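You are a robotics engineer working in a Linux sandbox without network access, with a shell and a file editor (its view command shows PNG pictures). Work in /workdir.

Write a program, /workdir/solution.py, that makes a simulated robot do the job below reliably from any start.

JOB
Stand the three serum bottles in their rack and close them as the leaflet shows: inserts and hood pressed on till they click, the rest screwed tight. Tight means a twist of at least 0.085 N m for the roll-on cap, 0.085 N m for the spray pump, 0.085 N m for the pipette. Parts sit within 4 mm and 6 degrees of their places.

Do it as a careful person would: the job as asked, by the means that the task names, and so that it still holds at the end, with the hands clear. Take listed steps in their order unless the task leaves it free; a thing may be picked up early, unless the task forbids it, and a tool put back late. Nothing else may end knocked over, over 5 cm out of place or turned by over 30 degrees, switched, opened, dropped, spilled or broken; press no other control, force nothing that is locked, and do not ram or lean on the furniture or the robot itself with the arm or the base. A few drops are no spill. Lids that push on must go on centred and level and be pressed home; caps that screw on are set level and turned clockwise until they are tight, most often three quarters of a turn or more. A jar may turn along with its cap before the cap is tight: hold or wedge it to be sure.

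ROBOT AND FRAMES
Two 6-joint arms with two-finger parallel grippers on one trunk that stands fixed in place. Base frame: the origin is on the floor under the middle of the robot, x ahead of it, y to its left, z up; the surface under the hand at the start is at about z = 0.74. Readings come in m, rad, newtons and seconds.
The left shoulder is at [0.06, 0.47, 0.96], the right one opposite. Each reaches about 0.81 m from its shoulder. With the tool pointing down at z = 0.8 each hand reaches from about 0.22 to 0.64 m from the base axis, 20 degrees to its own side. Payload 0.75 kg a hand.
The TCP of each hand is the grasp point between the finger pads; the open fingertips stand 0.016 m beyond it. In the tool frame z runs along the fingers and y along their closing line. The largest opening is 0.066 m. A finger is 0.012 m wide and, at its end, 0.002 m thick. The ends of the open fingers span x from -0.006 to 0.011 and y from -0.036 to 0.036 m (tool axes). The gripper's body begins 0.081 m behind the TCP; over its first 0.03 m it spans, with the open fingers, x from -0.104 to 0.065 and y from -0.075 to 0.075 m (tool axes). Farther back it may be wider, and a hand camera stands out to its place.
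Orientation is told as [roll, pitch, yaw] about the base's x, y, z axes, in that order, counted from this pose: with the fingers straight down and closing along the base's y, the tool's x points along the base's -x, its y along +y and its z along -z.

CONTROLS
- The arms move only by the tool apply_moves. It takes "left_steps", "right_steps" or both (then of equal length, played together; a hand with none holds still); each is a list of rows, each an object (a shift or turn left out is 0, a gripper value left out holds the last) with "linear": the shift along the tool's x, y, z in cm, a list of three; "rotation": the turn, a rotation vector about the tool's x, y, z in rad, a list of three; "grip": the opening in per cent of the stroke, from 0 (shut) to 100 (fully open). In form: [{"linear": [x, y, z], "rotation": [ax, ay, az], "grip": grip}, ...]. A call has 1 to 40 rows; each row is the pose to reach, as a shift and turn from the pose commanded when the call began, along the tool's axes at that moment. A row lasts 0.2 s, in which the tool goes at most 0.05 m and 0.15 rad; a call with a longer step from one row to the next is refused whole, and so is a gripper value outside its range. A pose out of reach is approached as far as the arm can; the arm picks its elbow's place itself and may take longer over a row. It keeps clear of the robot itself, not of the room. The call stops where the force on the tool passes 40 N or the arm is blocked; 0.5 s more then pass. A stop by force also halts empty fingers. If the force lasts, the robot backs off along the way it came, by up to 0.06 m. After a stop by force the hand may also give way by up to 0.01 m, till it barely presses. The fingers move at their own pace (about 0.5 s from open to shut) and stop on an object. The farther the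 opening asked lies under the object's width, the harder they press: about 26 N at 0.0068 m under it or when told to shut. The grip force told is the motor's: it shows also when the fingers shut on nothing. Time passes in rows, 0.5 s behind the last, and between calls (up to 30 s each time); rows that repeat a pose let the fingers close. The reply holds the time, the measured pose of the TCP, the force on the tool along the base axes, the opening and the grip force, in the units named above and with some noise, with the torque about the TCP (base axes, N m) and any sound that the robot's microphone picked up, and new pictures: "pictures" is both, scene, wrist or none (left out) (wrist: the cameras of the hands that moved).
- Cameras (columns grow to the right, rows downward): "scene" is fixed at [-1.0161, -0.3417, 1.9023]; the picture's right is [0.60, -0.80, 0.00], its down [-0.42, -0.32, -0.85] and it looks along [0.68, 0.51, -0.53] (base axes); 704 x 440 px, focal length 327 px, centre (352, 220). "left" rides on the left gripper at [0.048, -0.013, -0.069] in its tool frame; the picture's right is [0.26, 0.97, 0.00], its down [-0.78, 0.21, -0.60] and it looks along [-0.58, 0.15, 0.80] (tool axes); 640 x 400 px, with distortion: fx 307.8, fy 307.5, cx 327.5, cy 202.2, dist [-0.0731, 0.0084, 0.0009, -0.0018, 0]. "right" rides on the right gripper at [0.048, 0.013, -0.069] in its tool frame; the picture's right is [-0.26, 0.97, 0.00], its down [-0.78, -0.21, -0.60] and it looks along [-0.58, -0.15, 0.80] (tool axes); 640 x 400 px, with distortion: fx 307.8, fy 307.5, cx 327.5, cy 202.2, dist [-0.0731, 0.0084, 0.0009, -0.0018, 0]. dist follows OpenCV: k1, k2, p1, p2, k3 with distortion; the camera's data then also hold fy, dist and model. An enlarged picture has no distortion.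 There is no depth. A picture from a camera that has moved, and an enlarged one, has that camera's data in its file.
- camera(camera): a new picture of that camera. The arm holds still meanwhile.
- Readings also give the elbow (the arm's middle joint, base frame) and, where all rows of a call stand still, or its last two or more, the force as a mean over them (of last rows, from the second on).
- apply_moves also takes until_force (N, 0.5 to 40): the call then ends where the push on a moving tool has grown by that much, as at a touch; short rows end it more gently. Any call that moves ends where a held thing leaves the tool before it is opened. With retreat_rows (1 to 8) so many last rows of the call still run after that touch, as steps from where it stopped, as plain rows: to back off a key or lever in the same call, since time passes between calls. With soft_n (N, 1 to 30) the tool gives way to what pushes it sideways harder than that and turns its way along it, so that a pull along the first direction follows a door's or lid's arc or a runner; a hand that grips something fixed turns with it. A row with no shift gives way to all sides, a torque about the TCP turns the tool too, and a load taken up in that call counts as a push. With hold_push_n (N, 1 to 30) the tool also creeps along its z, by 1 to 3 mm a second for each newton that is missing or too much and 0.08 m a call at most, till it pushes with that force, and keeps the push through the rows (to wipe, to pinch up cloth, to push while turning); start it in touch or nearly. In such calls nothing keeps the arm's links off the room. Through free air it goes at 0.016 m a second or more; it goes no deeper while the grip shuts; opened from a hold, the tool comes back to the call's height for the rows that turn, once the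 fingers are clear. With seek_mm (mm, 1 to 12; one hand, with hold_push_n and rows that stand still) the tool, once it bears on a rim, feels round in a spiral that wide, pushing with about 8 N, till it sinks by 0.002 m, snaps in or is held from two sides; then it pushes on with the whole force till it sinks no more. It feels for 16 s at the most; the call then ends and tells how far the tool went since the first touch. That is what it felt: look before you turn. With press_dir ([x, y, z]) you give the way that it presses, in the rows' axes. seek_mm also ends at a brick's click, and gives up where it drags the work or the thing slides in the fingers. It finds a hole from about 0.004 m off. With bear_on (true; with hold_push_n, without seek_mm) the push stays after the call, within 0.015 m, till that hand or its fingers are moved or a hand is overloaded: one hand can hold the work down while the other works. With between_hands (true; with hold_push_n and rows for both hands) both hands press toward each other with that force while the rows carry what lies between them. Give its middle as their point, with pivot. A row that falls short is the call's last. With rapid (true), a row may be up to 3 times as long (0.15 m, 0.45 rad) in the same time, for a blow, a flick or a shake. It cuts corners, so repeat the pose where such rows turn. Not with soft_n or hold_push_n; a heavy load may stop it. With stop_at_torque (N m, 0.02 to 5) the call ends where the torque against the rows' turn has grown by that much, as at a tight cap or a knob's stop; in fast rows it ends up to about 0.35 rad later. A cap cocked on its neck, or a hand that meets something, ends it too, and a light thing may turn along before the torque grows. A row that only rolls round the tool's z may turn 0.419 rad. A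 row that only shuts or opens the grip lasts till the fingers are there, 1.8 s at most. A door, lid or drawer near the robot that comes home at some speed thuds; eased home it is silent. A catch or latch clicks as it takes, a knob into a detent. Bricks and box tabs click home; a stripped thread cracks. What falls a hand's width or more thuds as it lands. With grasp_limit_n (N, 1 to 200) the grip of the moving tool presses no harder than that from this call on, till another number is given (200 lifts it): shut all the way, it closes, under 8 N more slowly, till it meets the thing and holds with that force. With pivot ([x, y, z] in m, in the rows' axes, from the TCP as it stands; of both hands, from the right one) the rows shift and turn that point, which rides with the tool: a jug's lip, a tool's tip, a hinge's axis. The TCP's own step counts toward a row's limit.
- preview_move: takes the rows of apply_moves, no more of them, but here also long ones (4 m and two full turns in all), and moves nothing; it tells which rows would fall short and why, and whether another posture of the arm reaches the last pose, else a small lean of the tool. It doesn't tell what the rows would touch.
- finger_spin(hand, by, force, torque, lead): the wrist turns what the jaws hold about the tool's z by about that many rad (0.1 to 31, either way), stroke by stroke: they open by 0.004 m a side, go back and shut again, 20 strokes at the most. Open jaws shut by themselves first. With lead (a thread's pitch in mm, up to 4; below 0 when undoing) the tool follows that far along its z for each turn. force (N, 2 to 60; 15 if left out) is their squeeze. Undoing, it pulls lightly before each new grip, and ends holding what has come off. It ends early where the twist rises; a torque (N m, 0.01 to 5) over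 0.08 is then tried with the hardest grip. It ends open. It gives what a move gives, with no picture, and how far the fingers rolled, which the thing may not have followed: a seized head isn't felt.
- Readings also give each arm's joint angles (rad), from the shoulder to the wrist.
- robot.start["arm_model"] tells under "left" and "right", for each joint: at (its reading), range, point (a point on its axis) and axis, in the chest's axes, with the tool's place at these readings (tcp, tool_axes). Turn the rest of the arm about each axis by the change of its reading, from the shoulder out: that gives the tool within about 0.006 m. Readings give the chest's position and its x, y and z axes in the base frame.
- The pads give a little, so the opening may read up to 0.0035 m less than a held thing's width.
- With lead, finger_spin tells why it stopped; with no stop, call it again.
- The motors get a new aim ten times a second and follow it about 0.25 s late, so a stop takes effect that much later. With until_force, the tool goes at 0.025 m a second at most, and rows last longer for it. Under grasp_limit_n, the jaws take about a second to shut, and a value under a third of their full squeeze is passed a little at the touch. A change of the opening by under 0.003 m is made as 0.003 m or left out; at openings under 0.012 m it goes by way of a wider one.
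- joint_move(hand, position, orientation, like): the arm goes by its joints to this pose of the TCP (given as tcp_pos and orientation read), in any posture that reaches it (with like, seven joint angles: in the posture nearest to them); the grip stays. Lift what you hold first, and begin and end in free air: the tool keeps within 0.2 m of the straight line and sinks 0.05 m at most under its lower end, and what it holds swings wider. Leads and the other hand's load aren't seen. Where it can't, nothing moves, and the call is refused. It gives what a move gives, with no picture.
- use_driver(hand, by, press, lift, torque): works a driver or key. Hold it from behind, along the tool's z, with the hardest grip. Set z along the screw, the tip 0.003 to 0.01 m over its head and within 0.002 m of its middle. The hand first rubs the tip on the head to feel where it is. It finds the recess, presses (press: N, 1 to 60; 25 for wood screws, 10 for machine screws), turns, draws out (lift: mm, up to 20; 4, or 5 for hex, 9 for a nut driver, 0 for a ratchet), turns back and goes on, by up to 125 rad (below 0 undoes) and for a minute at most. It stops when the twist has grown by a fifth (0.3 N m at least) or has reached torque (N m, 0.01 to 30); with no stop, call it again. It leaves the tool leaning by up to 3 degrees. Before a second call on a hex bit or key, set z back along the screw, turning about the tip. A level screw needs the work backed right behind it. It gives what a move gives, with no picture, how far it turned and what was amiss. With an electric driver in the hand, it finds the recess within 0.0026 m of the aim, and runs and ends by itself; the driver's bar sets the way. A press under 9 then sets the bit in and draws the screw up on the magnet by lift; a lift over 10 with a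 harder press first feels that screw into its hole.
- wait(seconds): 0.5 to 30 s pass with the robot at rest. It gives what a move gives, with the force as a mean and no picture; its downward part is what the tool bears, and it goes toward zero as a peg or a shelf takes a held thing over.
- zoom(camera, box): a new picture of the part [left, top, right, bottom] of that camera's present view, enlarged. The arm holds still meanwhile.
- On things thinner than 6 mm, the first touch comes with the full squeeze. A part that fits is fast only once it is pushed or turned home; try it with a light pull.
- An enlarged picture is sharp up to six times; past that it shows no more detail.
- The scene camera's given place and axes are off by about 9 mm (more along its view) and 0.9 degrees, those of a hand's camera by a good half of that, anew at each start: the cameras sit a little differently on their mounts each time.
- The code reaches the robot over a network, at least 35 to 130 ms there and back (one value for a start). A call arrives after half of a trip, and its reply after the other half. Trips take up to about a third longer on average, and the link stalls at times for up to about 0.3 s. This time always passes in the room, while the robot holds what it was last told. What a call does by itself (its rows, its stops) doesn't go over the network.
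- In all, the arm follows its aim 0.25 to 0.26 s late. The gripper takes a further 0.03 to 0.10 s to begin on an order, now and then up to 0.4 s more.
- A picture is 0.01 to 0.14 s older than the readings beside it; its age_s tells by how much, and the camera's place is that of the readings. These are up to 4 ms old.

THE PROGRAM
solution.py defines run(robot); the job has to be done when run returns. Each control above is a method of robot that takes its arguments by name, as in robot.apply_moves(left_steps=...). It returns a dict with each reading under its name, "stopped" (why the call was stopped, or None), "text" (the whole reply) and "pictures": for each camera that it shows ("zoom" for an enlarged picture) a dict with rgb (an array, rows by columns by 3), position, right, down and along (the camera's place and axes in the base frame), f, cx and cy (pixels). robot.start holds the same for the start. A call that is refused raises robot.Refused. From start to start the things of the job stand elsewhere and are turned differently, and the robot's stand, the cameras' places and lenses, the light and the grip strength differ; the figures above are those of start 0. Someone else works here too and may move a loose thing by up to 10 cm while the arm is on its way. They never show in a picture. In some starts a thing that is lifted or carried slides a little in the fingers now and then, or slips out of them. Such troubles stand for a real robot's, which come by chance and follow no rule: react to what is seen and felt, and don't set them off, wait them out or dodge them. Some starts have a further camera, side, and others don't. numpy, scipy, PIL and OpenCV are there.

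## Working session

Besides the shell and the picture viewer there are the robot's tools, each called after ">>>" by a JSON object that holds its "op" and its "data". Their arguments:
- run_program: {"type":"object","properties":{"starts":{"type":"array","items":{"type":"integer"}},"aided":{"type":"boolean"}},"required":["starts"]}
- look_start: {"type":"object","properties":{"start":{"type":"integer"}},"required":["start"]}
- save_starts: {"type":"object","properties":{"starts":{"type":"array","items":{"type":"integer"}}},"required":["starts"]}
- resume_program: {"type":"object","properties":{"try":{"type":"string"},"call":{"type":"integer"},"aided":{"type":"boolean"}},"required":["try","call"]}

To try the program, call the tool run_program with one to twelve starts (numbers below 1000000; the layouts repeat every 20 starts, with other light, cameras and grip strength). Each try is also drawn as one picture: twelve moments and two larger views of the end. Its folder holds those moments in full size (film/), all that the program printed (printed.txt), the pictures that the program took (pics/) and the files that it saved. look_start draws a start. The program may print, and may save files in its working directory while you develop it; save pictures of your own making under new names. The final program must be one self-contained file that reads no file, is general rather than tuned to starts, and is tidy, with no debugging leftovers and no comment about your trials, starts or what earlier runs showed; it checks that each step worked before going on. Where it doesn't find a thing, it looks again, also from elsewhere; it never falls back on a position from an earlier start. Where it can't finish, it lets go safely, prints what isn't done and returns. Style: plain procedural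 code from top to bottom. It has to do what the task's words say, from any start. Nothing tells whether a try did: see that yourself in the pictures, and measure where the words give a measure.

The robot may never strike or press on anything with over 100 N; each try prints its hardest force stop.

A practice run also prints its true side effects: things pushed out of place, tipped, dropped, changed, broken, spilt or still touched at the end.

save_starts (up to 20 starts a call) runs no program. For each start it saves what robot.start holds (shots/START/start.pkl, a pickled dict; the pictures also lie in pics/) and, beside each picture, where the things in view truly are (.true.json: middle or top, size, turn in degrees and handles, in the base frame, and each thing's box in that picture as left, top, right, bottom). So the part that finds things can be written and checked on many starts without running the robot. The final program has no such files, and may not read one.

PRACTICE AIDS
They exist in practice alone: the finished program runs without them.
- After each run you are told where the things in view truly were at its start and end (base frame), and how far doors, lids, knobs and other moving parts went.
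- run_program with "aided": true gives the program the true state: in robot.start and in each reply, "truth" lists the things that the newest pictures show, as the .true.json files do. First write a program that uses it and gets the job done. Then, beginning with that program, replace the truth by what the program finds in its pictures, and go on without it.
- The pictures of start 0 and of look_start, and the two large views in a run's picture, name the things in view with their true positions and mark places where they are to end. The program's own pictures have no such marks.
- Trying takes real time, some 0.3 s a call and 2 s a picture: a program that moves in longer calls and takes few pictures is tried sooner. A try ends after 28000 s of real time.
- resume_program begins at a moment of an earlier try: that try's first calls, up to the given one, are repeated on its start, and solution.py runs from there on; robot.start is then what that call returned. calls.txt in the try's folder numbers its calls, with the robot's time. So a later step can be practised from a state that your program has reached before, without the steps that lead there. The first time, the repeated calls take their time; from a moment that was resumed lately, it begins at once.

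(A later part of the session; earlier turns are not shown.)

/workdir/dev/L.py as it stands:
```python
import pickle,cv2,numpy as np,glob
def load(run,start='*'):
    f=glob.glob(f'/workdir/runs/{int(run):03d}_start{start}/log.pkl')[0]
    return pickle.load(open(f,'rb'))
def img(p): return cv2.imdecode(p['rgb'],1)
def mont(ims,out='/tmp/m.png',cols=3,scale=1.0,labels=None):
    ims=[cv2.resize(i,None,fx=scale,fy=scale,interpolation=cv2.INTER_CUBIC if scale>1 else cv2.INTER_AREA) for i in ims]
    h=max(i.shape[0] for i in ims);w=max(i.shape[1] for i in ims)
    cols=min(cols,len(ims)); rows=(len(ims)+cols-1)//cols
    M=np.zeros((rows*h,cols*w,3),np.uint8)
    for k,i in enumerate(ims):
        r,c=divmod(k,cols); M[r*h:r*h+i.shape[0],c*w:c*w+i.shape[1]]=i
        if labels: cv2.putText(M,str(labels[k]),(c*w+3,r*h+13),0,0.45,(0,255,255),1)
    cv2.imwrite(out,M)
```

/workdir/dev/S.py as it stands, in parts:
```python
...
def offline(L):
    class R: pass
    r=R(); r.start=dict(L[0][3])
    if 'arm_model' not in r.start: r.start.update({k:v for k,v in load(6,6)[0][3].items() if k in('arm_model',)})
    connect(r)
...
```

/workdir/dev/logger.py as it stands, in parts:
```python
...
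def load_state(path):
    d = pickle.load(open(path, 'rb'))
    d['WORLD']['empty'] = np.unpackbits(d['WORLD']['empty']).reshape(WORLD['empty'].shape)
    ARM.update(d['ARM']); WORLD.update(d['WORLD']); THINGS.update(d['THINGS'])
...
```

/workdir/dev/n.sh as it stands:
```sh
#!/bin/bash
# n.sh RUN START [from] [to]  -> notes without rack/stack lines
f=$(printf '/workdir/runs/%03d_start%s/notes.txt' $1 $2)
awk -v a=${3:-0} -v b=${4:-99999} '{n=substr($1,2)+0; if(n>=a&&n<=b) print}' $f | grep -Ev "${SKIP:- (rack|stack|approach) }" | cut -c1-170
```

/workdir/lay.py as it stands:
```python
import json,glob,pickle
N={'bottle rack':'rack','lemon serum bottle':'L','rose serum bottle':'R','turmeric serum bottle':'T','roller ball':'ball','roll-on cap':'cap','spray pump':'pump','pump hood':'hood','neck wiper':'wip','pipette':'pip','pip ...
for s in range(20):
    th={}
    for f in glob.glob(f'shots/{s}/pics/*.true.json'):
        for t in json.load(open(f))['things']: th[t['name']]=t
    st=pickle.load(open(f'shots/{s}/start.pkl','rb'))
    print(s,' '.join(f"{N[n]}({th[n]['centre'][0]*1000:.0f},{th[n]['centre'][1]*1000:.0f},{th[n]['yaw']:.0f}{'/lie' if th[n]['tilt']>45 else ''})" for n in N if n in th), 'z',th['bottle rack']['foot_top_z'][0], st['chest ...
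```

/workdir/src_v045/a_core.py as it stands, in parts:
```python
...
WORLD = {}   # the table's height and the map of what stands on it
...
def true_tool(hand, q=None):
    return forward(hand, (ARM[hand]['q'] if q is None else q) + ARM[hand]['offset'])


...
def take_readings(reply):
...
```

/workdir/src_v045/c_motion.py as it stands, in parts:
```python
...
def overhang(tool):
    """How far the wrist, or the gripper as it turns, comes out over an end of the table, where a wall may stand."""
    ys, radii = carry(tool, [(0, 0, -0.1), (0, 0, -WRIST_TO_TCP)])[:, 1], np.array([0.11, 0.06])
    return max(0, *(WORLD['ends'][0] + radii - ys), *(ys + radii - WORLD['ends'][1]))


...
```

```bash
cd /workdir; cat src/h_close.py; cat src/e_find.py
```

```text
# ------------------------------------------------------ pressing and screwing

LEANS = np.radians([0, -10, 10, -16, 16, -22, 22, -28, 28, -34, 34, -40, 40, -46, 46, -52, 52])
PRESS_OPENING = {'roller': 0.0, 'wiper': 0.012, 'hood': 0.006}
BALL_RADIUS = 0.005
PITCH = 0.003
TIGHT = 0.18   # N m: the 0.085 asked for, with room for the joints' friction and the readings' noise
HARDEST = 0.33   # N m: no part is twisted harder


def come_to(hand, name, hold, clear):
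    """Brings the empty hand down to just above this pose in the frame of a part on its bottle."""
    travel(hand, reach(hand, shifted(THINGS[name] @ hold, UP * (clear + 0.02))))
    for height in (clear + 0.008, 0.004):
        if not refit_stack(look(hand), stack(name)):
            locate_rack(hand)
            raise Trouble('the %s was not where it had been' % name)
        slide(hand, shifted(THINGS[name] @ hold, UP * height))


def press(name):
    """Presses a part home with the fingertips, harder and harder until it clicks; gives the hand."""
    maps, top, options = maps_without(*stack(name)), UP * SHAPES[name]['height'], []
    for lean in LEANS:
        turn = rot_y(lean) @ TOOL_DOWN
        if name == 'roller':
            hold = frame(turn, top - UP * BALL_RADIUS - turn @ [3.2 * MM, 0, 0.016 + BALL_RADIUS])
        else:
            hold = frame(turn, top - turn @ [(3.2 - 5.4 * np.sign(lean)) * MM, 0, 0.016])
        options += [(*best_stance(hand, name, THINGS[name], hold, maps, 0.025), hand, hold) for hand in HANDS]
    if not ranked(options):
        raise Trouble('the %s cannot be reached to press it' % name)
    _, pose, hand, hold = ranked(options)[0]
    hold = inverse(THINGS[name]) @ pose @ hold
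    take_turn(hand)
    set_fingers(hand, PRESS_OPENING[name])
    come_to(hand, name, hold, 0.005)
    settle(hand, shifted(THINGS[name] @ hold, UP * 0.004), FINGERTIP)
    lower(hand, shifted(THINGS[name] @ hold, -UP * 0.005), 1)
    touch, correction = true_tool(hand), np.zeros(3)
    outward = unit((touch[:3, 3] - ARM[hand]['shoulder']) * [1, 1, 0])
    for push in range(8, 39, 3):
        drift = carry(true_tool(hand), FINGERTIP) - carry(touch, FINGERTIP)
        correction = np.clip(correction - 0.5 * drift * [1, 1, 0], -0.005, 0.005)
        aim = reach(hand, shifted(touch, correction))
        if 'snap' in LINK['heard'] or aim is None or np.linalg.norm(drift) > 0.007:
            break
        if follow(hand, [aim], push=push, aside=0.4 * push * (touch[:3, 2] @ outward) * outward)['stopped']:
            break
    note('pressed', name, hand, np.degrees(angle(hold[:3, 2], -UP)), push, LINK['heard'].strip(), truth(name))
    relax(hand)
    slide(hand, shifted(THINGS[name] @ hold, UP * 0.025))
    return hand


def plan_strokes(name):
    """The hand that is to screw a part on, its grasp, and the spins at which a stroke begins and ends."""
    heights, fingers = obstacles(stack(name)), finger_points(opening_for(name))
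    spins = -np.arange(0, 3 * np.pi, 0.1)
    for shortest, lean in sorted(product((11, 8, 6), LEANS), key=lambda kind: abs(kind[1]) - 0.1 * kind[0]):
        turn = rot_y(lean) @ TOOL_DOWN
        hold = frame(turn, UP * (HOLDS[name][0] + 1) * MM - turn @ [3 * MM * (lean != 0), 0, 0.016 - PAD_DEPTH])
        tools = [home(name) @ frame(rot_z(spin)) @ hold for spin in spins]
        clear = headroom(tools, heights, fingers) > 0
        options = []
        for hand in HANDS:
            costs = np.full(len(spins), np.inf)
            for k in np.flatnonzero(clear):
                q = reach(hand, tools[k], 0.08)
                if q is not None and reach(hand, shifted(tools[k], UP * 0.06), 0.03) is not None:
                    costs[k] = strain(hand, q)
            options += [(costs[k:k + count].max() - 0.1 * count, hand, hold, spins[k], spins[k + count - 1])
                        for count in ((shortest, 16) if lean else (shortest, 16, 22, 34))
                        for k in range(len(spins) - count)]
        if ranked(options):
            return ranked(options)[0][1:]
    raise Trouble('the %s cannot be reached to screw it on' % name)


def twist_felt(hand, lean):
    """The clockwise twist on what a leaning hand grips, by the motors' torque and by how far the wrist trails."""
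    arm = ARM[hand]
    trailing = STIFFNESS[5] * (arm['command'][5] - arm['q'][5] - arm['sag'][5]) / np.cos(lean)
    return (LINK['reply'][hand + '_torque'][2] + trailing) / 2


def screw(name):
    """Turns a part clockwise about its own axis, stroke by stroke, until it is tight; gives the hand.

    A light grip slips before the twist can do harm. Where the part resists, and once it is nearly down,
    a firm one goes on in small steps. When it feels tight, it is gripped anew for a last firm turn,
    which takes it to the thread's end and has to feel tight from early on.
    """
    hand, hold, first, last = plan_strokes(name)
    arm, lean = ARM[hand], angle(hold[:3, 2], -UP)
    note('strokes', name, hand, np.degrees(lean), first - last)
    take_turn(hand)
    set_fingers(hand, opening_for(name))
    come_to(hand, name, frame(rot_z(first)) @ hold, SHAPES[name]['height'] - HOLDS[name][0] * MM - 0.006)
    loose, turned = THINGS[name][2, 3] - home(name)[2, 3], 0.0
    WORLD['screwed'].add(name)

    def tool_at(spin):
        return shifted(home(name), UP * max(loose - PITCH * turned / (2 * np.pi), 0)) @ frame(rot_z(spin)) @ hold

    def swing(begin, end, **options):
        path = [reach(hand, tool_at(spin)) for spin in np.linspace(begin, end, 2 + int(abs(end - begin) / 0.12))[1:]]
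        if any(q is None for q in path) or follow(hand, path, **options)['stopped']:
            raise Trouble('the hand could not turn about the %s' % name)

    def stroke(length, enough, squeeze=30, step=0.025, readings=3):
        """Grips, turns till the twist is enough, and goes back; gives the twist's running mean at each step."""
        nonlocal turned
        settle(hand, tool_at(first), carry(inverse(hold), UP * HOLDS[name][0] * MM), 0.9 * MM, 5)
        set_fingers(hand, 0, grasp_limit_n=squeeze)
        if abs(arm['width'] - HOLDS[name][2] * MM) > 3 * MM:
            raise Trouble('the fingers missed the %s' % name)
        length, width, twists, felt = min(length, first - last), arm['width'], [], []
        spins = np.linspace(first, first - length, 2 + int(length / step - 0.5))
        for before, spin in zip(spins, spins[1:]):
            turned += before - spin
            swing(before, spin, push=3)
            twists.append(twist_felt(hand, lean))
            felt.append(sum(twists[-readings:]) / readings)
            if felt[-1] > enough or arm['width'] < width - 1.5 * MM:
                break
        note('stroke', turned, ' '.join('%.0f' % (t * 100) for t in twists), 'F%.0f' % LINK['reply'][hand + '_gripper_force'], truth(name, hand), truth(BOTTLE_OF[name])[-14:], LINK['heard'].strip())
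        relax(hand)
        set_fingers(hand, opening_for(name))
        swing(spin, first)
        return felt

    resisting, tight, hardest = np.array([0.1, TIGHT, HARDEST]) + np.array([0.15, 0.08, 0.08]) * np.tan(lean)
    free_run = 2 * np.pi * loose / PITCH - 0.3
    while turned < 10 * np.pi:
        due = turned > free_run - 0.2 or stroke(free_run - turned, resisting, 12, 0.4, 1)[-1] > resisting
        if due and stroke(0.8, tight)[-1] > tight and turned > free_run - 1:
            felt = stroke(0.6, hardest)
            if felt[-1] > hardest or len(felt) > 18 and max(felt[:12]) > tight:
                print('The %s is tight, at about %.2f N m.' % (name, max(felt)))
                slide(hand, shifted(tool_at(first), UP * 0.045))
                return hand
    raise Trouble('the %s does not get tight' % name)


# ------------------------------------------------------------------ the job

def do_step(name):
    """Puts one thing in its place, makes it fast, and checks that it is."""
    if rack_shift(THINGS['rack']) > 1.3 * MM:
        locate_rack(nearer_hand(middle_of('rack')))
    if name not in THINGS and name in WORLD['last_seen'] and over_home(name, WORLD['last_seen'][name]):
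        THINGS[name] = home(name)   # it may have dropped into its place
        WORLD['placed'].append(name)
    if name in WORLD['placed']:
        hand = nearer_hand(middle_of(name))
        take_turn(hand)
    else:
        hand = fetch(name)
        set_on(hand)
    check_seat(hand, name)
    if name in PRESS_OPENING:
        if 'snap' not in LINK['heard']:
            press(name)
        if 'snap' not in LINK['heard']:
            raise Trouble('the %s has not clicked' % name)
    elif name not in BOTTLES and check_seat(screw(name), name) > 3 * MM:
        raise Trouble('the %s is tight but not down' % name)
    THINGS[name] = home(name)
    LINK['heard'] = ''


def free_hands():
    """Puts down what is held, and draws the hands back from whatever they were doing."""
    for hand, arm in ARM.items():
        if arm['command'] is None:
            anchor(hand)
        if np.abs(arm['q'] - parked(hand)).max() > 0.1:
            relax(hand)
            tool = true_tool(hand)
            if arm['held']:
                way_out = shifted(tool, UP * lift_for(arm['held'], tool @ arm['grip']))
            else:
                set_fingers(hand, min(arm['width'] + 0.012, STROKE))
                way_out = backed_off(tool, APPROACH)
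            if tool[2, 3] < WORLD['table'] + 0.2 and reach(hand, way_out) is not None:
                slide(hand, way_out)
            if arm['held']:
                lay_down(hand)


def persist(tries, action, *arguments):
    """Tries an action until it works, freeing the hands after each mishap; tells whether it did."""
    for attempt in range(tries):
        try:
            if attempt:
                free_hands()
            action(*arguments)
            return True
        except Exception as trouble:
            print('%s.' % str(trouble).capitalize())
            note('TROUBLE', trouble, '' if isinstance(trouble, Trouble) else 'BUG ' + traceback.format_exc()[-1200:])
    return False


def withdraw():
    free_hands()
    for hand in HANDS:
        take_turn(hand)


def run(robot):
    connect(robot)
    to_do = list(ORDER)
    if persist(3, take_stock):
        persist(3, make_way)
        while to_do and persist(8, do_step, to_do[0]):
            to_do.pop(0)
    persist(3, withdraw)
    print('Not done: ' + ', '.join(to_do) if to_do else 'All three bottles stand closed in the rack.')


# ---------------------------------------------------------- finding things

HUE_OF = {'lemon': YELLOW, 'rose': PINK, 'turmeric': BROWN, 'roller': PALE, 'wiper': BLUE, 'cap': YELLOW,
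          'pump': PALE, 'hood': PINK, 'pipette': BLACK}
VOTE_CORNER, VOTE_STEP, VOTE_SIZE = np.array([0.2, -0.7]), 0.002, (280, 520)
VOTE_LEVELS = np.array([5, 11, 18, 30, 46, 64]) * MM
LAID_OUT, FALLEN, PROPPED = range(3)
LYING, INVERTED = rot_y(np.pi / 2), rot_y(np.pi)
SLANTS = {'roller': (70, 129), 'wiper': (70,), 'pump': (105,), 'pipette': (77, 104)}   # further ways to lie, in degrees


def resting(name, turn, x, y):
    """A thing's pose when it rests on the table, turned so, with its middle over this place."""
    lowest = (SHAPES[name]['mesh'] @ turn[2]).min()
    return frame(turn, np.r_[(x, y) - (turn @ SHAPES[name]['middle'])[:2], WORLD['table'] - lowest])


def middle_of(name, pose=None):
    return carry(THINGS[name] if pose is None else pose, SHAPES[name]['middle'])


def is_lying(pose):
    return abs(pose[2, 2]) < 0.7


def colour_votes(pictures):
    """For each level and colour, the share of the pictures that show that colour at each cell."""
    counts = np.zeros((len(VOTE_LEVELS), UNSEEN + 1, *VOTE_SIZE[::-1]), np.uint8)
    for picture in pictures:
        labels = colours(picture)
        for count, level in zip(counts, VOTE_LEVELS):
            view = from_above(picture, labels, np.r_[VOTE_CORNER, WORLD['table'] + level], VOTE_STEP, VOTE_SIZE, UNSEEN)
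            count += view == np.arange(UNSEEN + 1, dtype=np.uint8)[:, None, None]
    return counts[:, :UNSEEN] / np.maximum(len(pictures) - counts[:, UNSEEN:], 2).astype(np.float32)


def ways_to_rest(name, mishap):
    """The poses, over the base's origin, in which to look for a thing: laid out, fallen, or propped on another."""
    if mishap == PROPPED:
        slants = [(55, 0), (90, 0.01), (125, 0), (90, RACK_HEIGHT), (0, RACK_HEIGHT), (0, POCKET_FLOOR), (35, 0.022)]
    else:
        slants = [(0, 0)] * (name not in ('pump', 'pipette'))
        slants += [(90, 0)] * (mishap == FALLEN or name not in (*BOTTLES, 'wiper', 'hood'))
    return [shifted(resting(name, rot_z(np.radians(turn)) @ rot_y(np.radians(slant)), 0, 0), UP * height)
            for slant, height in slants
            for turn in (range(0, 360, 12) if slant else range(0, 90, 10) if name in BOTTLES else [0])]


def likely_poses(name, votes, mishap):
    """Resting poses at which the thing's colour fills its shape and ends at its outline."""
    shape = SHAPES[name]
    span = np.arange(-30, 31) * VOTE_STEP
    grid = np.dstack([*np.meshgrid(span, span), np.zeros((61, 61))])
    own = votes[:, HUE_OF[name]]
    if name in WORLD['last_seen']:   # what was on the map before it went missing is something else
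        cells = VOTE_CORNER + np.dstack(np.meshgrid(*map(np.arange, VOTE_SIZE))) * VOTE_STEP
        known = np.maximum(WORLD['heights'], heights_of(THINGS))[cells_of(cells)]
        own = own * np.where(known > VOTE_LEVELS[:, None, None] - 0.003, 0.4, 1).astype(np.float32)
    filled = own + np.minimum(votes[:, PALE], 2 * own) if name in BOTTLES else own
    covered = np.clip(1 - 3 * votes[:, TABLE], 0, 1) * (mishap != PROPPED)
    found = []
    for rest in ways_to_rest(name, mishap):
        points = carry(inverse(rest), grid + UP * (WORLD['table'] + VOTE_LEVELS)[:, None, None, None])
        depth = np.where(points[..., 2] < shape['glass'], -1, depth_in(shape, points))
        inside, around = depth > 0, (depth < -3 * MM) & (depth > -9 * MM)
        if not inside.any():
            continue
        score = sum(cv2.filter2D(full, -1, (a / inside.sum() - 0.5 * b / around.sum()).astype(np.float32))
                    - cv2.filter2D(solid, -1, (0.7 * b / around.sum()).astype(np.float32))
                    for full, solid, a, b in zip(filled, covered, inside, around) if b.any())
        for _ in range(3):
            row, column = np.unravel_index(score.argmax(), score.shape)
            place = VOTE_CORNER + np.array([column, row]) * VOTE_STEP
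            found.append((score[row, column], shifted(rest, np.r_[place, 0])))
            score[max(row - 12, 0):row + 13, max(column - 12, 0):column + 13] = -1
    distinct = []
    for score, pose in sorted(found, key=lambda option: -option[0]):
        apart = np.array([np.linalg.norm(middle_of(name, pose) - middle_of(name, other)) for _, other in distinct])
        turned = np.array([angle(pose[:3, 2], other[:3, 2]) for _, other in distinct])
        if score > 0.15 and not np.any((apart < 0.015) & (turned < 0.9)) and np.sum(apart < 0.04) < 4:
            distinct.append((score, pose))
    return [(score, pose) for score, pose in distinct[:12] if score > distinct[0][0] - 0.25]


def colour_match(name, pose, picture, sunk=0):
    """The share of the thing, above the height sunk, that shows in its colour; None if its place doesn't show."""
    points = SOLIDS[name][SOLIDS[name][:, 2] > max(SHAPES[name]['glass'], sunk)][::3]
    points = carry(inverse(camera_of(picture)) @ pose, 0.8 * points + 0.2 * points.mean(axis=0))
    pixels = project(picture, points)
    shows = in_view(picture, points, pixels)
    if shows.mean() < 0.75:
        return None
    labels = value_at(colours(picture), pixels[shows])
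    own = np.mean(labels == HUE_OF[name])
    return own + min(own, np.mean(labels == PALE)) * (name in BOTTLES)


def others(*names):
    return [(SHAPES[name], pose) for name, pose in THINGS.items() if name not in names]


def resting_spread(name, pose):
    """How far the pose of a resting thing may be off, along and about its own axes."""
    x, y, z = np.abs(pose[2, :3])
    turns = [0.01 + 0.24 * x, 0.01 + 0.24 * y, 0.3 * x * y] if is_lying(pose) else [0, 0, 0.15]
    return np.r_[0.004 - 0.0025 * np.square([x, y, z]), turns] * [1, 1, 1, 1, 1, name in BOTTLES]


def fit_resting(name, pose, pictures, propped=False):
    """Refines the pose of a resting thing; gives it and the share of edges met."""
    shape = SHAPES[name]
    spread = [0.007, 0.007, 0.007, 0.25, 0.25, 0.3 * (name in BOTTLES)] if propped else resting_spread(name, pose)
    return fit_pose([(picture, camera_of(picture)) for picture in pictures], lambda eye: shape_edges(shape, eye),
                    pose, spread, shape['middle'], bold=(10, 7, 4) if propped else (7, 4), screens=others(name))


def inverted(name, pose):
    """A standing thing's pose with its ends changed over."""
    return resting(name, pose[:3, :3] @ INVERTED, *middle_of(name, pose)[:2])


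def poses_around(name, pose):
    """Further poses to start a fit from; a bottle may also lie on one of its long edges."""
    if is_lying(pose):
        place = middle_of(name, pose)[:2]
        ways = [resting(name, rot_z(heading(pose[:3, 2]) + turn) @ rot_y(slant) @ rot_z(roll), *place)
                for turn in (0, np.pi) for slant in np.radians([90, *SLANTS.get(name, ())])
                for roll in np.radians([0, 45] if name in BOTTLES else [0])]
        return [shifted(way, way[:3, 2] * [along, along, 0]) for way in ways
                for along in np.array([-0.3, -0.15, 0, 0.15]) * SHAPES[name]['height']] + [
            resting(name, turn, *place) for turn in (np.eye(3), INVERTED) if SHAPES[name]['height'] < 0.04]
    if name in BOTTLES:
        return [way @ frame(rot_z(turn)) for way in (pose, inverted(name, pose))
                for turn in np.radians([-36, -18, 0, 18, 36])]
    return [inverted(name, pose)]


def poses_near(name, pose):
    """Further poses to start the fit of a propped thing from."""
    middle = SHAPES[name]['middle']
    turns = [rot_y(tip) @ rot_z(roll) for tip in (0, 0.4, -0.4, np.pi)
             for roll in np.radians([0, 45] if name in BOTTLES else [0])]
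    return [pose @ frame(turn, middle - turn @ middle) for turn in turns]


def is_part_of_another(name, pose, pictures):
    """Whether a thing in this pose would lie within another, which the pictures show to be there still."""
    return any(np.mean(depth_in(SHAPES[other], carry(inverse(place) @ pose, SOLIDS[name])) > -2 * MM)
               > (0.5 if other == 'rack' and name in BOTTLES else 0.22)
               and (other in WORLD['placed'] + ['rack'] or fit_resting(other, place, pictures)[1] > 0.47)
               for other, place in THINGS.items() if other != name)


def find(name, pictures, votes, mishap):
    """The thing's pose as these pictures show it, or None."""
    candidates, propped = [], mishap == PROPPED
    for score, pose in likely_poses(name, votes, mishap):
        merits = [(colour_match(name, pose, picture) or 0) / np.linalg.norm(camera_of(picture)[:3, 3] - pose[:3, 3])
                  for picture in pictures]
        chosen = [pictures[k] for k in np.argsort(merits)[::-1][:5] if merits[k] > 0]
        if len(chosen) > 1 and not is_part_of_another(name, pose, chosen):
            candidates.append((score, pose, chosen))
    best = (0, None)
    for thorough in (False, True):
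        for score, rough, chosen in candidates[:5 if thorough else None]:
            for start in (poses_near if propped else poses_around)(name, rough) if thorough else [rough]:
                pose, share = fit_resting(name, start, chosen, propped)
                if share > 0.52 and score / 2 + share > best[0] and not is_part_of_another(name, pose, chosen):
                    best = (score / 2 + share, pose)
        if best[0] > 0.9 + 0.25 * propped:
            break
    note('find', name, mishap, best[0], best[1], truth(name))
    return best[1] if best[0] > 0.74 else None


def update_map(pictures):
    """Carves the map with these pictures, and takes the job's own things out of it."""
    for picture in pictures:
        carve(picture)
    WORLD['empty'] |= cv2.dilate((heights_of(THINGS) > 0).astype(np.uint8), disc(0.009))
    WORLD['heights'] = carved_heights()
    WORLD['ends'] = MAP_CELLS[WORLD['top'] > 0][[0, -1], 1]


def nearer_hand(place):
    return 'left' if place[1] > 0.03 else 'right'


def shade_within(pose, pictures):
    """How bright the middle of the cap's top is against its rim; where it is dark, that end is the mouth."""
    top, shades = UP * SHAPES['cap']['height'], []
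    rings = top + np.array([[rot_z(a)[:, 0] * radius * MM for a in np.arange(0, 6.3, 0.3)] for radius in (6, 11.3)])
    for picture in pictures:
        seen = inverse(camera_of(picture)) @ pose
        if unit(carry(seen, top)) @ seen[:3, 2] < -0.3:
            middle, rim = np.median(value_at(picture['image'], project(picture, carry(seen, rings)))[..., 1], axis=1)
            shades.append(middle / (rim + 1))
    return np.median(shades) if shades else 1


def closest_fit(name, pictures):
    """The pose of a resting thing that suits these pictures from near by best, and the share of edges met."""
    pose = THINGS[name]
    for _ in range(2):
        starts = [pose] + poses_around(name, pose)
        pose, share = max((fit_resting(name, start, pictures) for start in starts), key=lambda found: found[1])
    if share < 0.7:
        starts = poses_near(name, pose) + [THINGS[name]]
        propped, better = max((fit_resting(name, start, pictures, True) for start in starts), key=lambda fit: fit[1])
        if better > max(share + 0.12, 0.62) and not is_part_of_another(name, propped, pictures):
            pose, share = propped, better
    if name == 'cap' and shade_within(pose, pictures) < 0.72:
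        pose = pose @ frame(INVERTED, UP * SHAPES[name]['height'])
    return pose, share


def inspect(name, least=0.5):
    """Measures a resting thing from near by; tells whether it was there, with at least this share of its edges."""
    place = middle_of(name)
    hand, wide, near = nearer_hand(place), [], []
    take_turn(hand)
    for q in most_varied(hand, viewpoints(hand, place, (0.15, 0.22), 0.015, 0.85), 3,
                         lambda q: unit(true_camera(hand, q)[:3, 3] - place)):
        travel(hand, q)
        wide.append(look(hand))
        near.append(enlarge(wide[-1], place, SHAPES[name]['height'] * 0.6 + 0.012))
    pose, share = closest_fit(name, near)
    match = max((colour_match(name, pose, picture) or 0 for picture in wide), default=0)
    note('inspect', name, share, match, pose, pose[:3, 2], truth(name))
    if share > least and match > 0.25:
        THINGS[name] = pose
    return share > least and match > 0.25


SURVEY = [np.array([x, y]) for y in (-0.58, -0.44, -0.3, -0.16, -0.02, 0.1, 0.24) for x in (0.35, 0.53, 0.66)]


def survey(spots):
    """Pictures of these spots on the table, each from two sides."""
    pictures = []
    for spot in spots:
        take_turn(nearer_hand(spot))
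        pictures += pictures_of(nearer_hand(spot), np.r_[spot, WORLD['table'] + 0.01], (0.25, 0.3), 2, 0.03, 0.55)
    return pictures


def forget(name):
    WORLD['last_seen'][name] = middle_of(name)[:2]
    del THINGS[name]


def search_rounds(last):
    """The spots to look at, in widening circles round the place where a thing was last seen, and what to expect."""
    if last is None:
        return [(SURVEY, FALLEN), ([], PROPPED)]
    near, further, rest = ([spot for spot in SURVEY if inner <= np.linalg.norm(spot - last) < outer]
                           for inner, outer in ((0, 0.12), (0.12, 0.24), (0.24, np.inf)))
    return [([last, last] + near, FALLEN), (further, FALLEN), ([], PROPPED), (rest, FALLEN), ([], PROPPED)]


def locate(name):
    """Measures where a loose thing is now, and looks for it if it has gone; tells whether it had."""
    if name in THINGS:
        if inspect(name):
            return False
        forget(name)
    pictures = []
    for spots, mishap in search_rounds(WORLD['last_seen'].get(name)):
        pictures += survey(spots)
        pose = find(name, pictures, colour_votes(pictures), mishap)
        if pose is not None:
            THINGS[name] = pose
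            if inspect(name, 0.6 if mishap == PROPPED else 0.5):   # a drawing on the leaflet may pass for propped
                update_map(pictures)
                return True
            del THINGS[name]
    raise Trouble('the %s was not found' % name)


def neighbours(name):
    """The loose things that lie near this one."""
    return [other for other in HUE_OF if other in THINGS and other not in WORLD['placed'] + [name]
            and np.linalg.norm(middle_of(other) - middle_of(name)) < 0.1]


def take_stock():
    """Calibrates the arms, maps the table and finds the things of the job."""
    for hand in HANDS:
        anchor(hand)
    pictures = calibrate(first_look())
    WORLD['empty'][:] = 0
    update_map(pictures)
    closer = survey([spot for spot in SURVEY if -0.5 < spot[1] < 0.2 and spot[0] < 0.6])
    votes = colour_votes(pictures + closer)
    for name in HUE_OF:
        pose = find(name, pictures + closer, votes, LAID_OUT)
        if pose is not None:
            THINGS[name] = pose
    update_map(closer)
```

```bash
cd /workdir/dev; cat > v2.py <<'E'
from S import *
L=load(45,160)
prev=None
for i,l in enumerate(L[:420]):
    for t in l[3].get('truth') or []:
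        if t['name']=='bottle rack':
            c=(t['centre'],t['yaw'])
            if c!=prev: print(i,l[1][-40:],c, np.round(l[3].get('right_tcp_pos',[0]),3), np.round(l[3].get('left_tcp_pos',[0]),3))
            prev=c; last=i
    if prev and i in range(140,380,10): print('   ',i,'last seen',last)
E
python3 v2.py; ./n.sh 45 160 130 313 | head -20
```

```text
#132 find lemon 0 1.02 [570.8,99.8,739.2] lem@[571,103,776] y-77 t0
#132 find rose 0 1.08 [452.6,-216.6,739.7] ros@[456,-215,776] y6 t0
#132 find turmeric 0 1.03 [575.9,-36.5,737.1] tur@[576,-33,776] y145 t0
#132 find roller 0 0.94 [443.4,-259.3,747.4] 
#132 find wiper 0 1.05 [399.3,27.0,738.4] wip@[399,27,746] y-159 t0
#132 find cap 0 1.28 [528.2,-36.5,749.9] cap@[515,-24,753] y141 t90
#132 find pump 0 1.03 [438.5,-111.8,751.1] pum@[399,-103,753] y169 t90
#132 find hood 0 1.08 [399.1,-329.8,740.1] 
#132 find pipette 0 1.07 [608.1,-441.9,751.1] pip@[653,-415,753] y30 t90
#132 STEP rose
#144 inspect rose 0.87 1.00 [452.8,-216.9,740.0] [0.0,-0.0,1.0] ros@[456,-215,776] y6 t0
#144 direct rose 0.64 right -9.0
#157 held rose 31.2 0.90 [-0.3,0.1,-0.4,-20.7]
#161 DROPPED rose ros@[484,-247,756] y-44 t90
#161 TROUBLE the rose has slipped (test) 
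#164 STEP rose
#181 find rose 1 1.04 [494.5,-261.9,754.0] ros@[484,-247,756] y-44 t90
#190 inspect rose 0.70 1.00 [494.9,-262.4,755.9] [-0.7,0.7,0.0] ros@[484,-247,756] y-44 t90
#200 inspect roller 0.93 1.00 [443.1,-258.6,748.1] [-1.0,-0.2,-0.0] rol@[435,-260,749] y10 t90
#200 relay rose 1.86 right [456.0,-477.0,739.5]Traceback (most recent call last):
  File "/workdir/dev/v2.py", line 8, in <module>
    if c!=prev: print(i,l[1][-40:],c, np.round(l[3].get('right_tcp_pos',[0]),3), np.round(l[3].get('left_tcp_pos',[0]),3))
                        ~~~~^^^^^^
TypeError: 'NoneType' object is not subscriptable
```

```bash
cd /workdir/dev; cat > v2.py <<'E'
from S import *
L=load(45,160)
prev=None;last=0
for i,l in enumerate(L[:420]):
    for t in l[3].get('truth') or []:
        if t['name']=='bottle rack':
            c=(t['centre'],t['yaw'])
            if c!=prev: print(i,(l[1] or '')[-40:],c, np.round(l[3].get('right_tcp_pos',[0]),3), 'before seen at',last)
            prev=c; last=i
E
python3 v2.py; ./n.sh 45 160 200 313 | head -30
```

```text
0  ([0.594, -0.198, 0.757], 148.0) [ 0.34 -0.36  1.06] before seen at 0
150 do_step/fetch/pick/slide/follow ([0.649, -0.208, 0.757], 149.0) [ 0.46 -0.2   0.8 ] before seen at 149
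#200 inspect roller 0.93 1.00 [443.1,-258.6,748.1] [-1.0,-0.2,-0.0] rol@[435,-260,749] y10 t90
#200 relay rose 1.86 right [456.0,-477.0,739.5]
#215 held rose 31.2 0.60 [-0.2,-0.0,0.7,-10.0]
#219 held rose 31.2 0.59 [0.5,0.3,-0.7,2.0]
#233 inspect rose 0.95 1.00 [456.7,-477.3,812.0] [0.0,-0.0,-1.0] ros@[462,-476,776] y1 t180
#233 direct rose inf None False
#233 relay rose 3.7 right [401.5,-409.8,755.4]
#244 held rose 31.2 0.94 [-0.2,-0.3,0.5,-0.3]
#247 held rose 31.2 0.91 [0.2,0.4,0.4,-48.9]
#264 inspect rose 0.83 1.00 [404.7,-409.9,755.8] [0.8,-0.5,0.0] ros@[440,-427,756] y-32 t90
#264 relay rose 1.64 right [459.0,-489.0,739.5]
#277 held rose 31.2 0.89 [-0.7,-0.3,-1.2,-12.8]
#281 held rose 31.2 0.94 [-0.0,0.3,-0.5,-3.0]
#296 inspect rose 0.18 0.78 [474.1,-492.9,813.1] [-0.0,0.0,-1.0] ros@[513,-496,756] y170 t90
#313 find rose 1 1.18 [472.0,-491.8,756.7] ros@[513,-496,756] y170 t90
```

```bash
cd /workdir; grep -H " anchor " runs/*/notes.txt | awk '{split($5,a,/[\[,\]]/); d=sqrt(a[2]^2+a[3]^2); if(d>8) print $0}' | cut -c1-150; ls runs | wc -l; ls runs/*/notes.txt | wc -l; cat dev/k9.py; python3 lay.py | head -30
```

```text
runs/045_start160/notes.txt:#378 anchor right 0.83 [54.9,-10.5,0.1,12.9] 2 rac@[649,-208,757] y149 t0
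186
126
# Monte Carlo: can every step be planned at home for random rack poses?
from S import *
import sys
rng=np.random.default_rng(int(sys.argv[1])); L=load(35,94); offline(L)
load_state(sorted(glob.glob(rundir(35,94)+'/st_rose_*'))[0])
H=WORLD['heights'].copy(); WORLD['heights']=np.where((MAP_CELLS[...,0]<0.72)&(MAP_CELLS[...,0]>0.17)&(abs(MAP_CELLS[...,1]+0.1)<0.45),0,H).astype(np.float32)
def can_press(name):
    maps, top = maps_without(*stack(name)), UP * SHAPES[name]['height']
    for lean in LEANS:
        turn = rot_y(lean) @ TOOL_DOWN
        hold = frame(turn, top - UP * BALL_RADIUS - turn @ [3.2 * MM, 0, 0.016 + BALL_RADIUS]) if name=='roller' else frame(turn, top - turn @ [(3.2 - 5.4 * np.sign(lean)) * MM, 0, 0.016])
        if any(best_stance(hand, name, THINGS[name], hold, maps, 0.025)[1] is not None for hand in HANDS): return 'P%d'%round(np.degrees(lean))
    return 'P!!'
for k in range(int(sys.argv[2])):
    x,y,a=rng.uniform(float(sys.argv[3]),float(sys.argv[4])),rng.uniform(-0.25,0.06),rng.choice([90,-90,rng.uniform(-180,180)])+rng.uniform(-25,25)
    THINGS.clear(); WORLD['placed']=[]; THINGS['rack']=WORLD['rack']=frame(rot_z(np.radians(a)),(x,y,WORLD['table'])); out=[]
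    for name in ORDER:
        f=finishes_for(name,frame(LYING if name in('pump','pipette','cap','roller') else np.eye(3)))
        s=name[:3]+(':%.1f'%f[0][0] if f else ':!!')
        THINGS[name]=home(name); WORLD['placed'].append(name)
        if name in PRESS_OPENING: s+=can_press(name)
        elif name not in BOTTLES:
            try: h,hold,first,last=plan_strokes(name); s+='S%d/%.1f'%(round(np.degrees(angle(hold[:3,2],-UP))),first-last)
            except Trouble: s+='S!!'
        out.append(s)
    print('%.2f %.2f %4d'%(x,y,a),' '.join(out),flush=True)
0 rack(594,-198,148) L(571,103,-77) R(456,-215,6) T(576,-33,145) ball(435,-260,10/lie) cap(515,-24,141/lie) pump(399,-103,169/lie) hood(403,-329,-41) wip(399,27,-159) pip(653,-415,30/lie) blk(560,-340,-90) honey(450,165,-90) z 0.74 [-0.0, -0.0002, 0.9599]
1 rack(520,-11,73) L(588,-155,-24) R(407,-106,147) T(587,-282,100) ball(342,-102,142/lie) cap(282,-232,-54/lie) pump(389,-242,140/lie) hood(425,-38,159) pip(372,-430,55/lie) blk(460,-340,-90) honey(350,165,-90) z 0.74 [-0.0002, 0.0001, 0.9599]
2 rack(451,-126,95) L(534,-83,173) R(487,18,109) T(312,-164,172) ball(579,-27,48/lie) cap(583,-188,36/lie) pump(310,-57,128/lie) hood(406,-412,-9) wip(347,-268,-7) pip(396,16,176/lie) blk(460,-340,-90) honey(350,165,-90) z 0.74 [0.0002, 0.0001, 0.96]
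3 rack(478,-208,93) L(358,-113,-57) R(343,-46,147) T(489,75,-34) ball(572,-126,-150/lie) cap(574,-216,67/lie) pump(378,-240,-82/lie) hood(416,-43,93) wip(398,108,178) pip(494,-12,-115/lie) blk(460,-340,-90) honey(350,165,-90) z 0.74 [-0.0, 0.0001, 0.96]
4 rack(438,-201,103) L(401,107,-173) R(582,-175,-65) T(321,-72,-49) ball(276,-20,99/lie) cap(487,-62,114/lie) pump(571,-267,-55/lie) hood(577,2,-47) wip(312,-182,7) pip(523,-444,87/lie) blk(460,-340,-90) honey(350,165,-90) z 0.74 [-0.0, -0.0, 0.96]
5 rack(483,-101,-104) L(308,-215,-90) R(583,21,-120) T(473,-263,2) ball(368,-4,139/lie) cap(394,-422,158/lie) pump(341,-118,-133/lie) hood(327,59,-77) wip(383,-211,-8) pip(370,-273,-13/lie) blk(460,-340,-90) honey(350,165,-90) z 0.74 [0.0001, 0.0, 0.96]
6 rack(467,-68,93) L(555,49,-28) R(335,-76,-62) T(385,72,176) cap(463,-238,-102/lie) pump(326,-197,-19/lie) hood(345,-298,-67) pip(434,-474,-74/lie) blk(460,-340,-90) leaf(701,-233,-99) honey(350,165,-90) z 0.74 [0.0, 0.0, 0.96]
7 rack(570,-235,-87) L(440,-201,-62) R(531,57,154) T(592,-5,-41) ball(496,-264,144/lie) cap(417,-457,102/lie) pump(428,-103,-65/lie) hood(671,-231,151) wip(501,-136,101) pip(675,-305,28/lie) blk(560,-390,-90) honey(450,115,-90) z 0.74 [0.0002, 0.0001, 0.9598]
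8 rack(479,-215,39) L(324,-143,97) R(524,51,164) T(555,-67,2) ball(348,-354,16/lie) cap(420,64,132/lie) hood(507,-47,-94) pip(424,-62,-141/lie) blk(460,-340,-90) z 0.74 [-0.0001, -0.0001, 0.9599]
9 rack(494,-145,75) L(372,-1,-40) R(321,101,-102) T(329,-79,9) cap(599,-11,-50/lie) pump(610,-331,88/lie) wip(309,20,-2) pip(380,-165,-101/lie) blk(460,-340,-90) honey(350,165,-90) z 0.74 [-0.0, 0.0, 0.9601]
10 rack(460,-244,-106) L(479,-77,-152) R(447,-14,94) T(578,-121,16) ball(455,42,-1/lie) cap(593,-186,122/lie) pump(325,-293,133/lie) hood(289,-177,-58) wip(385,-96,149) pip(315,-393,13/lie) blk(460,-390,-90) honey(350,115,-90) z 0.74 [0.0001, -0.0001, 0.9601]
11 rack(487,-223,-90) L(311,-248,-148) R(466,-30,88) T(322,-124,174) ball(399,-26,-15/lie) cap(574,-383,-55/lie) pump(584,-139,53/lie) hood(352,-372,-31) wip(370,-243,-146) pip(591,-275,-94/lie) blk(460,-440,-90) honey(350,65,-90) z 0.74 [-0.0, 0.0, 0.96]
12 rack(566,-173,82) L(422,101,71) R(464,-31,75) T(324,-13,-37) cap(545,1,-139/lie) pump(407,-130,27/lie) hood(474,56,152) pip(403,-40,-65/lie) blk(460,-340,-90) honey(350,165,-90) z 0.74 [-0.0002, -0.0001, 0.96]
13 rack(470,-170,-90) L(346,-404,173) R(550,-19,-32) T(367,-184,-89) ball(337,20,174/lie) cap(553,-157,-8/lie) pump(377,-277,2/lie) hood(565,-309,110) pip(291,-260,-72/lie) blk(460,-340,-90) honey(350,165,-90) z 0.74 [0.0001, 0.0001, 0.9599]
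14 rack(623,-153,116) L(647,-17,-96) R(460,86,-35) T(616,82,-51) ball(415,29,-115/lie) cap(486,29,163/lie) pump(461,-252,153/lie) hood(647,-392,20) wip(474,-106,4) pip(405,-35,2/lie) blk(560,-340,-90) honey(450,165,-90) z 0.74 [-0.0, 0.0002, 0.96]
15 rack(483,-123,-85) L(402,33,77) R(350,-248,102) T(518,48,39) ball(297,1,-121/lie) cap(530,-275,-117/lie) pump(368,-130,58/lie) hood(324,-327,76) pip(326,-385,8/lie) blk(460,-340,-90) honey(350,165,-90) z 0.74 [0.0001, 0.0001, 0.96]
16 rack(471,-193,-92) L(321,-41,-89) R(460,46,27) T(564,-36,-17) ball(591,-210,-44/lie) cap(395,-113,-26/lie) pump(320,-242,-41/lie) hood(599,-148,-92) wip(410,-35,128) pip(449,-450,122/lie) blk(460,-340,-90) honey(350,165,-90) z 0.74 [-0.0001, 0.0001, 0.96]
17 rack(498,-195,-180) L(536,-100,70) R(434,-78,113) T(315,-174,-17) ball(313,-98,-145/lie) cap(427,-450,115/lie) pump(340,-239,169/lie) hood(439,13,-54) wip(291,50,-169) pip(516,-15,93/lie) blk(460,-340,-90) honey(350,165,-90) z 0.74 [0.0, -0.0001, 0.9599]
18 rack(468,55,178) L(308,-312,-6) R(382,-136,46) T(360,-31,40) cap(466,-166,160/lie) pump(302,-202,137/lie) hood(452,-103,-47) wip(395,-263,-124) pip(516,-244,29/lie) blk(410,-340,-90) honey(300,165,-90) z 0.74 [0.0, 0.0, 0.9599]
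19 rack(470,-220,-90) L(434,-64,53) R(513,-6,110) T(379,-157,-64) ball(429,24,134/lie) cap(545,-323,114/lie) hood(577,-204,-36) wip(325,-62,-54) pip(366,-504,-57/lie) blk(460,-390,-90) honey(350,115,-90) z 0.74 [0.0001, 0.0001, 0.9601]
```

```bash
cd /workdir/dev; cat > v3.py <<'E'
from S import *
import sys,os
from multiprocessing import Pool
def one(d):
    run,st=int(os.path.basename(d)[:3]),int(d.split('start')[1])
    try:
        L=load(run,st); offline(L)
        load_state(sorted(glob.glob(d+'/st_rose_*'))[0])
    except Exception as e: return None
    out=[]
    for i,l in enumerate(L):
        if i<135 or 'right_tcp_pos' not in l[3]: continue
        take_readings(l[3])
        o=overhang(true_tool('right'))
        if o>0.002: out.append((i,o,l[3]['right_ft_force'][1]))
    if not out: return '%d:%d ends %s none'%(run,st,WORLD['ends'])
    k=max(out,key=lambda a:a[1]); f=max(out,key=lambda a:a[2])
    return '%d:%d ends %s n=%d max %.0f mm at #%d Fy %.1f | maxFy %.1f at #%d o=%.0f'%(run,st,WORLD['ends'],len(out),k[1]*1000,k[0],k[2],f[2],f[0],f[1]*1000)
ds=[d for r in (37,38,39,42,44,45) for d in sorted(glob.glob('/workdir/runs/%03d_start*'%r))]
with Pool(4) as p:
    res=[r for r in p.map(one,ds) if r]
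print(sum('none' in r for r in res),'none of',len(res))
print('\n'.join(r for r in res if 'none' not in r))
print(sorted(r.split('ends')[1].split(']')[0] for r in res))
E
nproc; time python3 v3.py
```

```text
2
34 none of 61
37:79 ends [-0.67  0.76] n=4 max 17 mm at #878 Fy 0.3 | maxFy 0.7 at #881 o=10
37:95 ends [-0.62  0.8 ] n=2 max 3 mm at #587 Fy 1.0 | maxFy 1.0 at #587 o=3
38:100 ends [-0.63  0.8 ] n=18 max 34 mm at #573 Fy 0.0 | maxFy 1.8 at #567 o=27
38:101 ends [-0.62  0.8 ] n=4 max 12 mm at #366 Fy -0.2 | maxFy -0.2 at #366 o=12
38:105 ends [-0.62  0.82] n=10 max 28 mm at #666 Fy -0.4 | maxFy 1.5 at #665 o=16
39:114 ends [-0.62  0.81] n=10 max 12 mm at #1399 Fy -0.9 | maxFy 0.8 at #1401 o=8
39:116 ends [-0.62  0.81] n=11 max 11 mm at #558 Fy 1.0 | maxFy 1.0 at #558 o=11
39:117 ends [-0.63  0.8 ] n=5 max 4 mm at #723 Fy 0.2 | maxFy 0.7 at #529 o=3
42:114 ends [-0.62  0.8 ] n=19 max 14 mm at #506 Fy -0.7 | maxFy 0.4 at #512 o=8
42:116 ends [-0.62  0.81] n=9 max 6 mm at #519 Fy -0.9 | maxFy 0.8 at #521 o=5
42:118 ends [-0.61  0.81] n=11 max 5 mm at #560 Fy -0.6 | maxFy 0.6 at #570 o=4
44:143 ends [-0.62  0.82] n=4 max 9 mm at #1199 Fy 0.7 | maxFy 0.8 at #1198 o=9
44:144 ends [-0.62  0.8 ] n=4 max 5 mm at #2082 Fy -0.5 | maxFy 0.0 at #1699 o=4
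44:145 ends [-0.62  0.81] n=22 max 27 mm at #428 Fy 0.3 | maxFy 3.3 at #424 o=21
44:146 ends [-0.62  0.81] n=17 max 21 mm at #1368 Fy 1.2 | maxFy 1.2 at #1368 o=21
44:147 ends [-0.67  0.76] n=13 max 21 mm at #205 Fy 1.9 | maxFy 2.1 at #202 o=12
44:148 ends [-0.62  0.81] n=11 max 6 mm at #731 Fy -0.4 | maxFy 0.7 at #727 o=5
44:149 ends [-0.61  0.81] n=4 max 3 mm at #1350 Fy -0.6 | maxFy 0.6 at #1354 o=2
44:150 ends [-0.67  0.76] n=13 max 14 mm at #2196 Fy -1.4 | maxFy 0.3 at #2198 o=10
44:151 ends [-0.73  0.7 ] n=1 max 11 mm at #719 Fy -2.0 | maxFy -2.0 at #719 o=11
44:154 ends [-0.62  0.81] n=51 max 43 mm at #2098 Fy 5.9 | maxFy 5.9 at #2098 o=43
45:152 ends [-0.62  0.81] n=2 max 3 mm at #1349 Fy -0.2 | maxFy 0.0 at #1350 o=3
45:157 ends [-0.63  0.8 ] n=29 max 40 mm at #392 Fy 8.4 | maxFy 17.0 at #355 o=35
45:159 ends [-0.67  0.76] n=17 max 60 mm at #1737 Fy 5.0 | maxFy 5.0 at #1737 o=60
45:160 ends [-0.63  0.8 ] n=12 max 23 mm at #344 Fy 1.2 | maxFy 1.4 at #726 o=11
45:165 ends [-0.61  0.81] n=14 max 11 mm at #948 Fy -0.3 | maxFy 1.0 at #944 o=5
45:167 ends [-0.66  0.76] n=55 max 42 mm at #2174 Fy 0.0 | maxFy 2.0 at #1144 o=6
[' (-0.6, 0.6) none', ' [-0.61  0.81', ' [-0.61  0.81', ' [-0.61  0.81', ' [-0.61  0.81', ' [-0.61  0.81', ' [-0.61  0.81', ' [-0.61  0.81', ' [-0.62  0.8 ', ' [-0.62  0.8 ', ' [-0.62  0.8 ', ' [-0.62  0.8 ', ' [-0.62  0.8 ', ' [-0.62  0.8 ', ' [-0.62  0.8 ', ' [-0.62  0.81', ' [-0.62  0.81', ' [-0.62  0.81', ' [-0.62  0.81', ' [-0.62  0.81', ' [-0.62  0.81', ' [-0.62  0.81', ' [-0.62  0.81', ' [-0.62  0.81', ' [-0.62  0.81', ' [-0.62  0.81', ' [-0.62  0.81', ' [-0.62  0.81', ' [-0.62  0.81', ' [-0.62  0.81', ' [-0.62  0.81', ' [-0.62  0.81', ' [-0.62  0.81', ' [-0.62  0.81', ' [-0.62  0.81', ' [-0.62  0.82', ' [-0.62  0.82', ' [-0.63  0.8 ', ' [-0.63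  0.8 ', ' [-0.63  0.8 ', ' [-0.63  0.8 ', ' [-0.63  0.8 ', ' [-0.63  0.8 ', ' [-0.63  0.8 ', ' [-0.63  0.8 ', ' [-0.63  0.8 ', ' [-0.63  0.8 ', ' [-0.64  0.8 ', ' [-0.66  0.76', ' [-0.67  0.75', ' [-0.67  0.76', ' [-0.67  0.76', ' [-0.67  0.76', ' [-0.67  0.76', ' [-0.67  0.76', ' [-0.67  0.76', ' [-0.67  0.76', ' [-0.73  0.7 ', ' [-0.73  0.7 ', ' [-0.73  0.71', ' [-0.73  0.71']
real	0m25.764s
user	0m45.300s
sys	0m2.855s
```

```bash
cd /workdir; grep -n -B6 -A2 "no clear way" runs/045_start15[78]/notes.txt | grep -v " rack \| stack " | cut -c1-190; grep -l "no clear way" runs/0{39,42,44,45}*/notes.txt; grep -c "no clear way" runs/04[03]*/printed.txt | grep -v ":0"
```

```text
runs/045_start157/notes.txt-125-#676 STEP turmeric
runs/045_start157/notes.txt-126-#696 find turmeric 1 0 None tur@[394,-304,756] y-177 t90
runs/045_start157/notes.txt-127-#730 find turmeric 1 0.83 [423.9,-309.7,756.9] tur@[394,-304,756] y-177 t90
runs/045_start157/notes.txt-128-#739 inspect turmeric 0.74 0.96 [424.8,-309.9,757.0] [-1.0,0.1,0.0] tur@[394,-304,756] y-177 t90
runs/045_start157/notes.txt-129-#749 inspect pump 0.90 0.82 [377.4,-250.6,753.6] [-1.0,0.2,-0.0] pum@[340,-239,753] y169 t90
runs/045_start157/notes.txt-130-#749 relay turmeric 1.93 right [510.0,-501.0,741.4]
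runs/045_start157/notes.txt:131:#750 TROUBLE there is no clear way for the right arm 
runs/045_start157/notes.txt-132-#753 STEP turmeric
runs/045_start157/notes.txt-133-#763 inspect turmeric 0.78 0.87 [424.2,-309.5,757.4] [-1.0,0.1,-0.0] tur@[394,-304,756] y-177 t90
--
runs/045_start158/notes.txt-73-#455 find lemon 1 1.01 [178.9,-162.3,755.5] lem@[211,-149,756] y9 t90
runs/045_start158/notes.txt-74-#466 inspect lemon 0.83 0.98 [179.9,-160.6,757.0] [0.9,0.3,0.0] lem@[211,-149,756] y9 t90
runs/045_start158/notes.txt-75-#466 relay lemon 2.72 right [330.0,-117.0,741.3]
runs/045_start158/notes.txt-76-#469 approach lemon 0.82 [178.3,-160.9,756.3]
runs/045_start158/notes.txt-77-#471 approach lemon 0.91 [178.5,-161.2,756.0]
runs/045_start158/notes.txt-78-#477 held lemon 31.2 0.70 [2.2,-0.1,-0.3,-491.3]
runs/045_start158/notes.txt:79:#477 TROUBLE there is no clear way for the right arm 
runs/045_start158/notes.txt:80:#479 TROUBLE there is no clear way for the right arm 
runs/045_start158/notes.txt-81-#484 held lemon 31.2 0.90 [0.1,0.0,1.3,-60.6]
runs/045_start158/notes.txt-82-#491 STEP lemon
runs/045_start157/notes.txt
runs/045_start158/notes.txt
```

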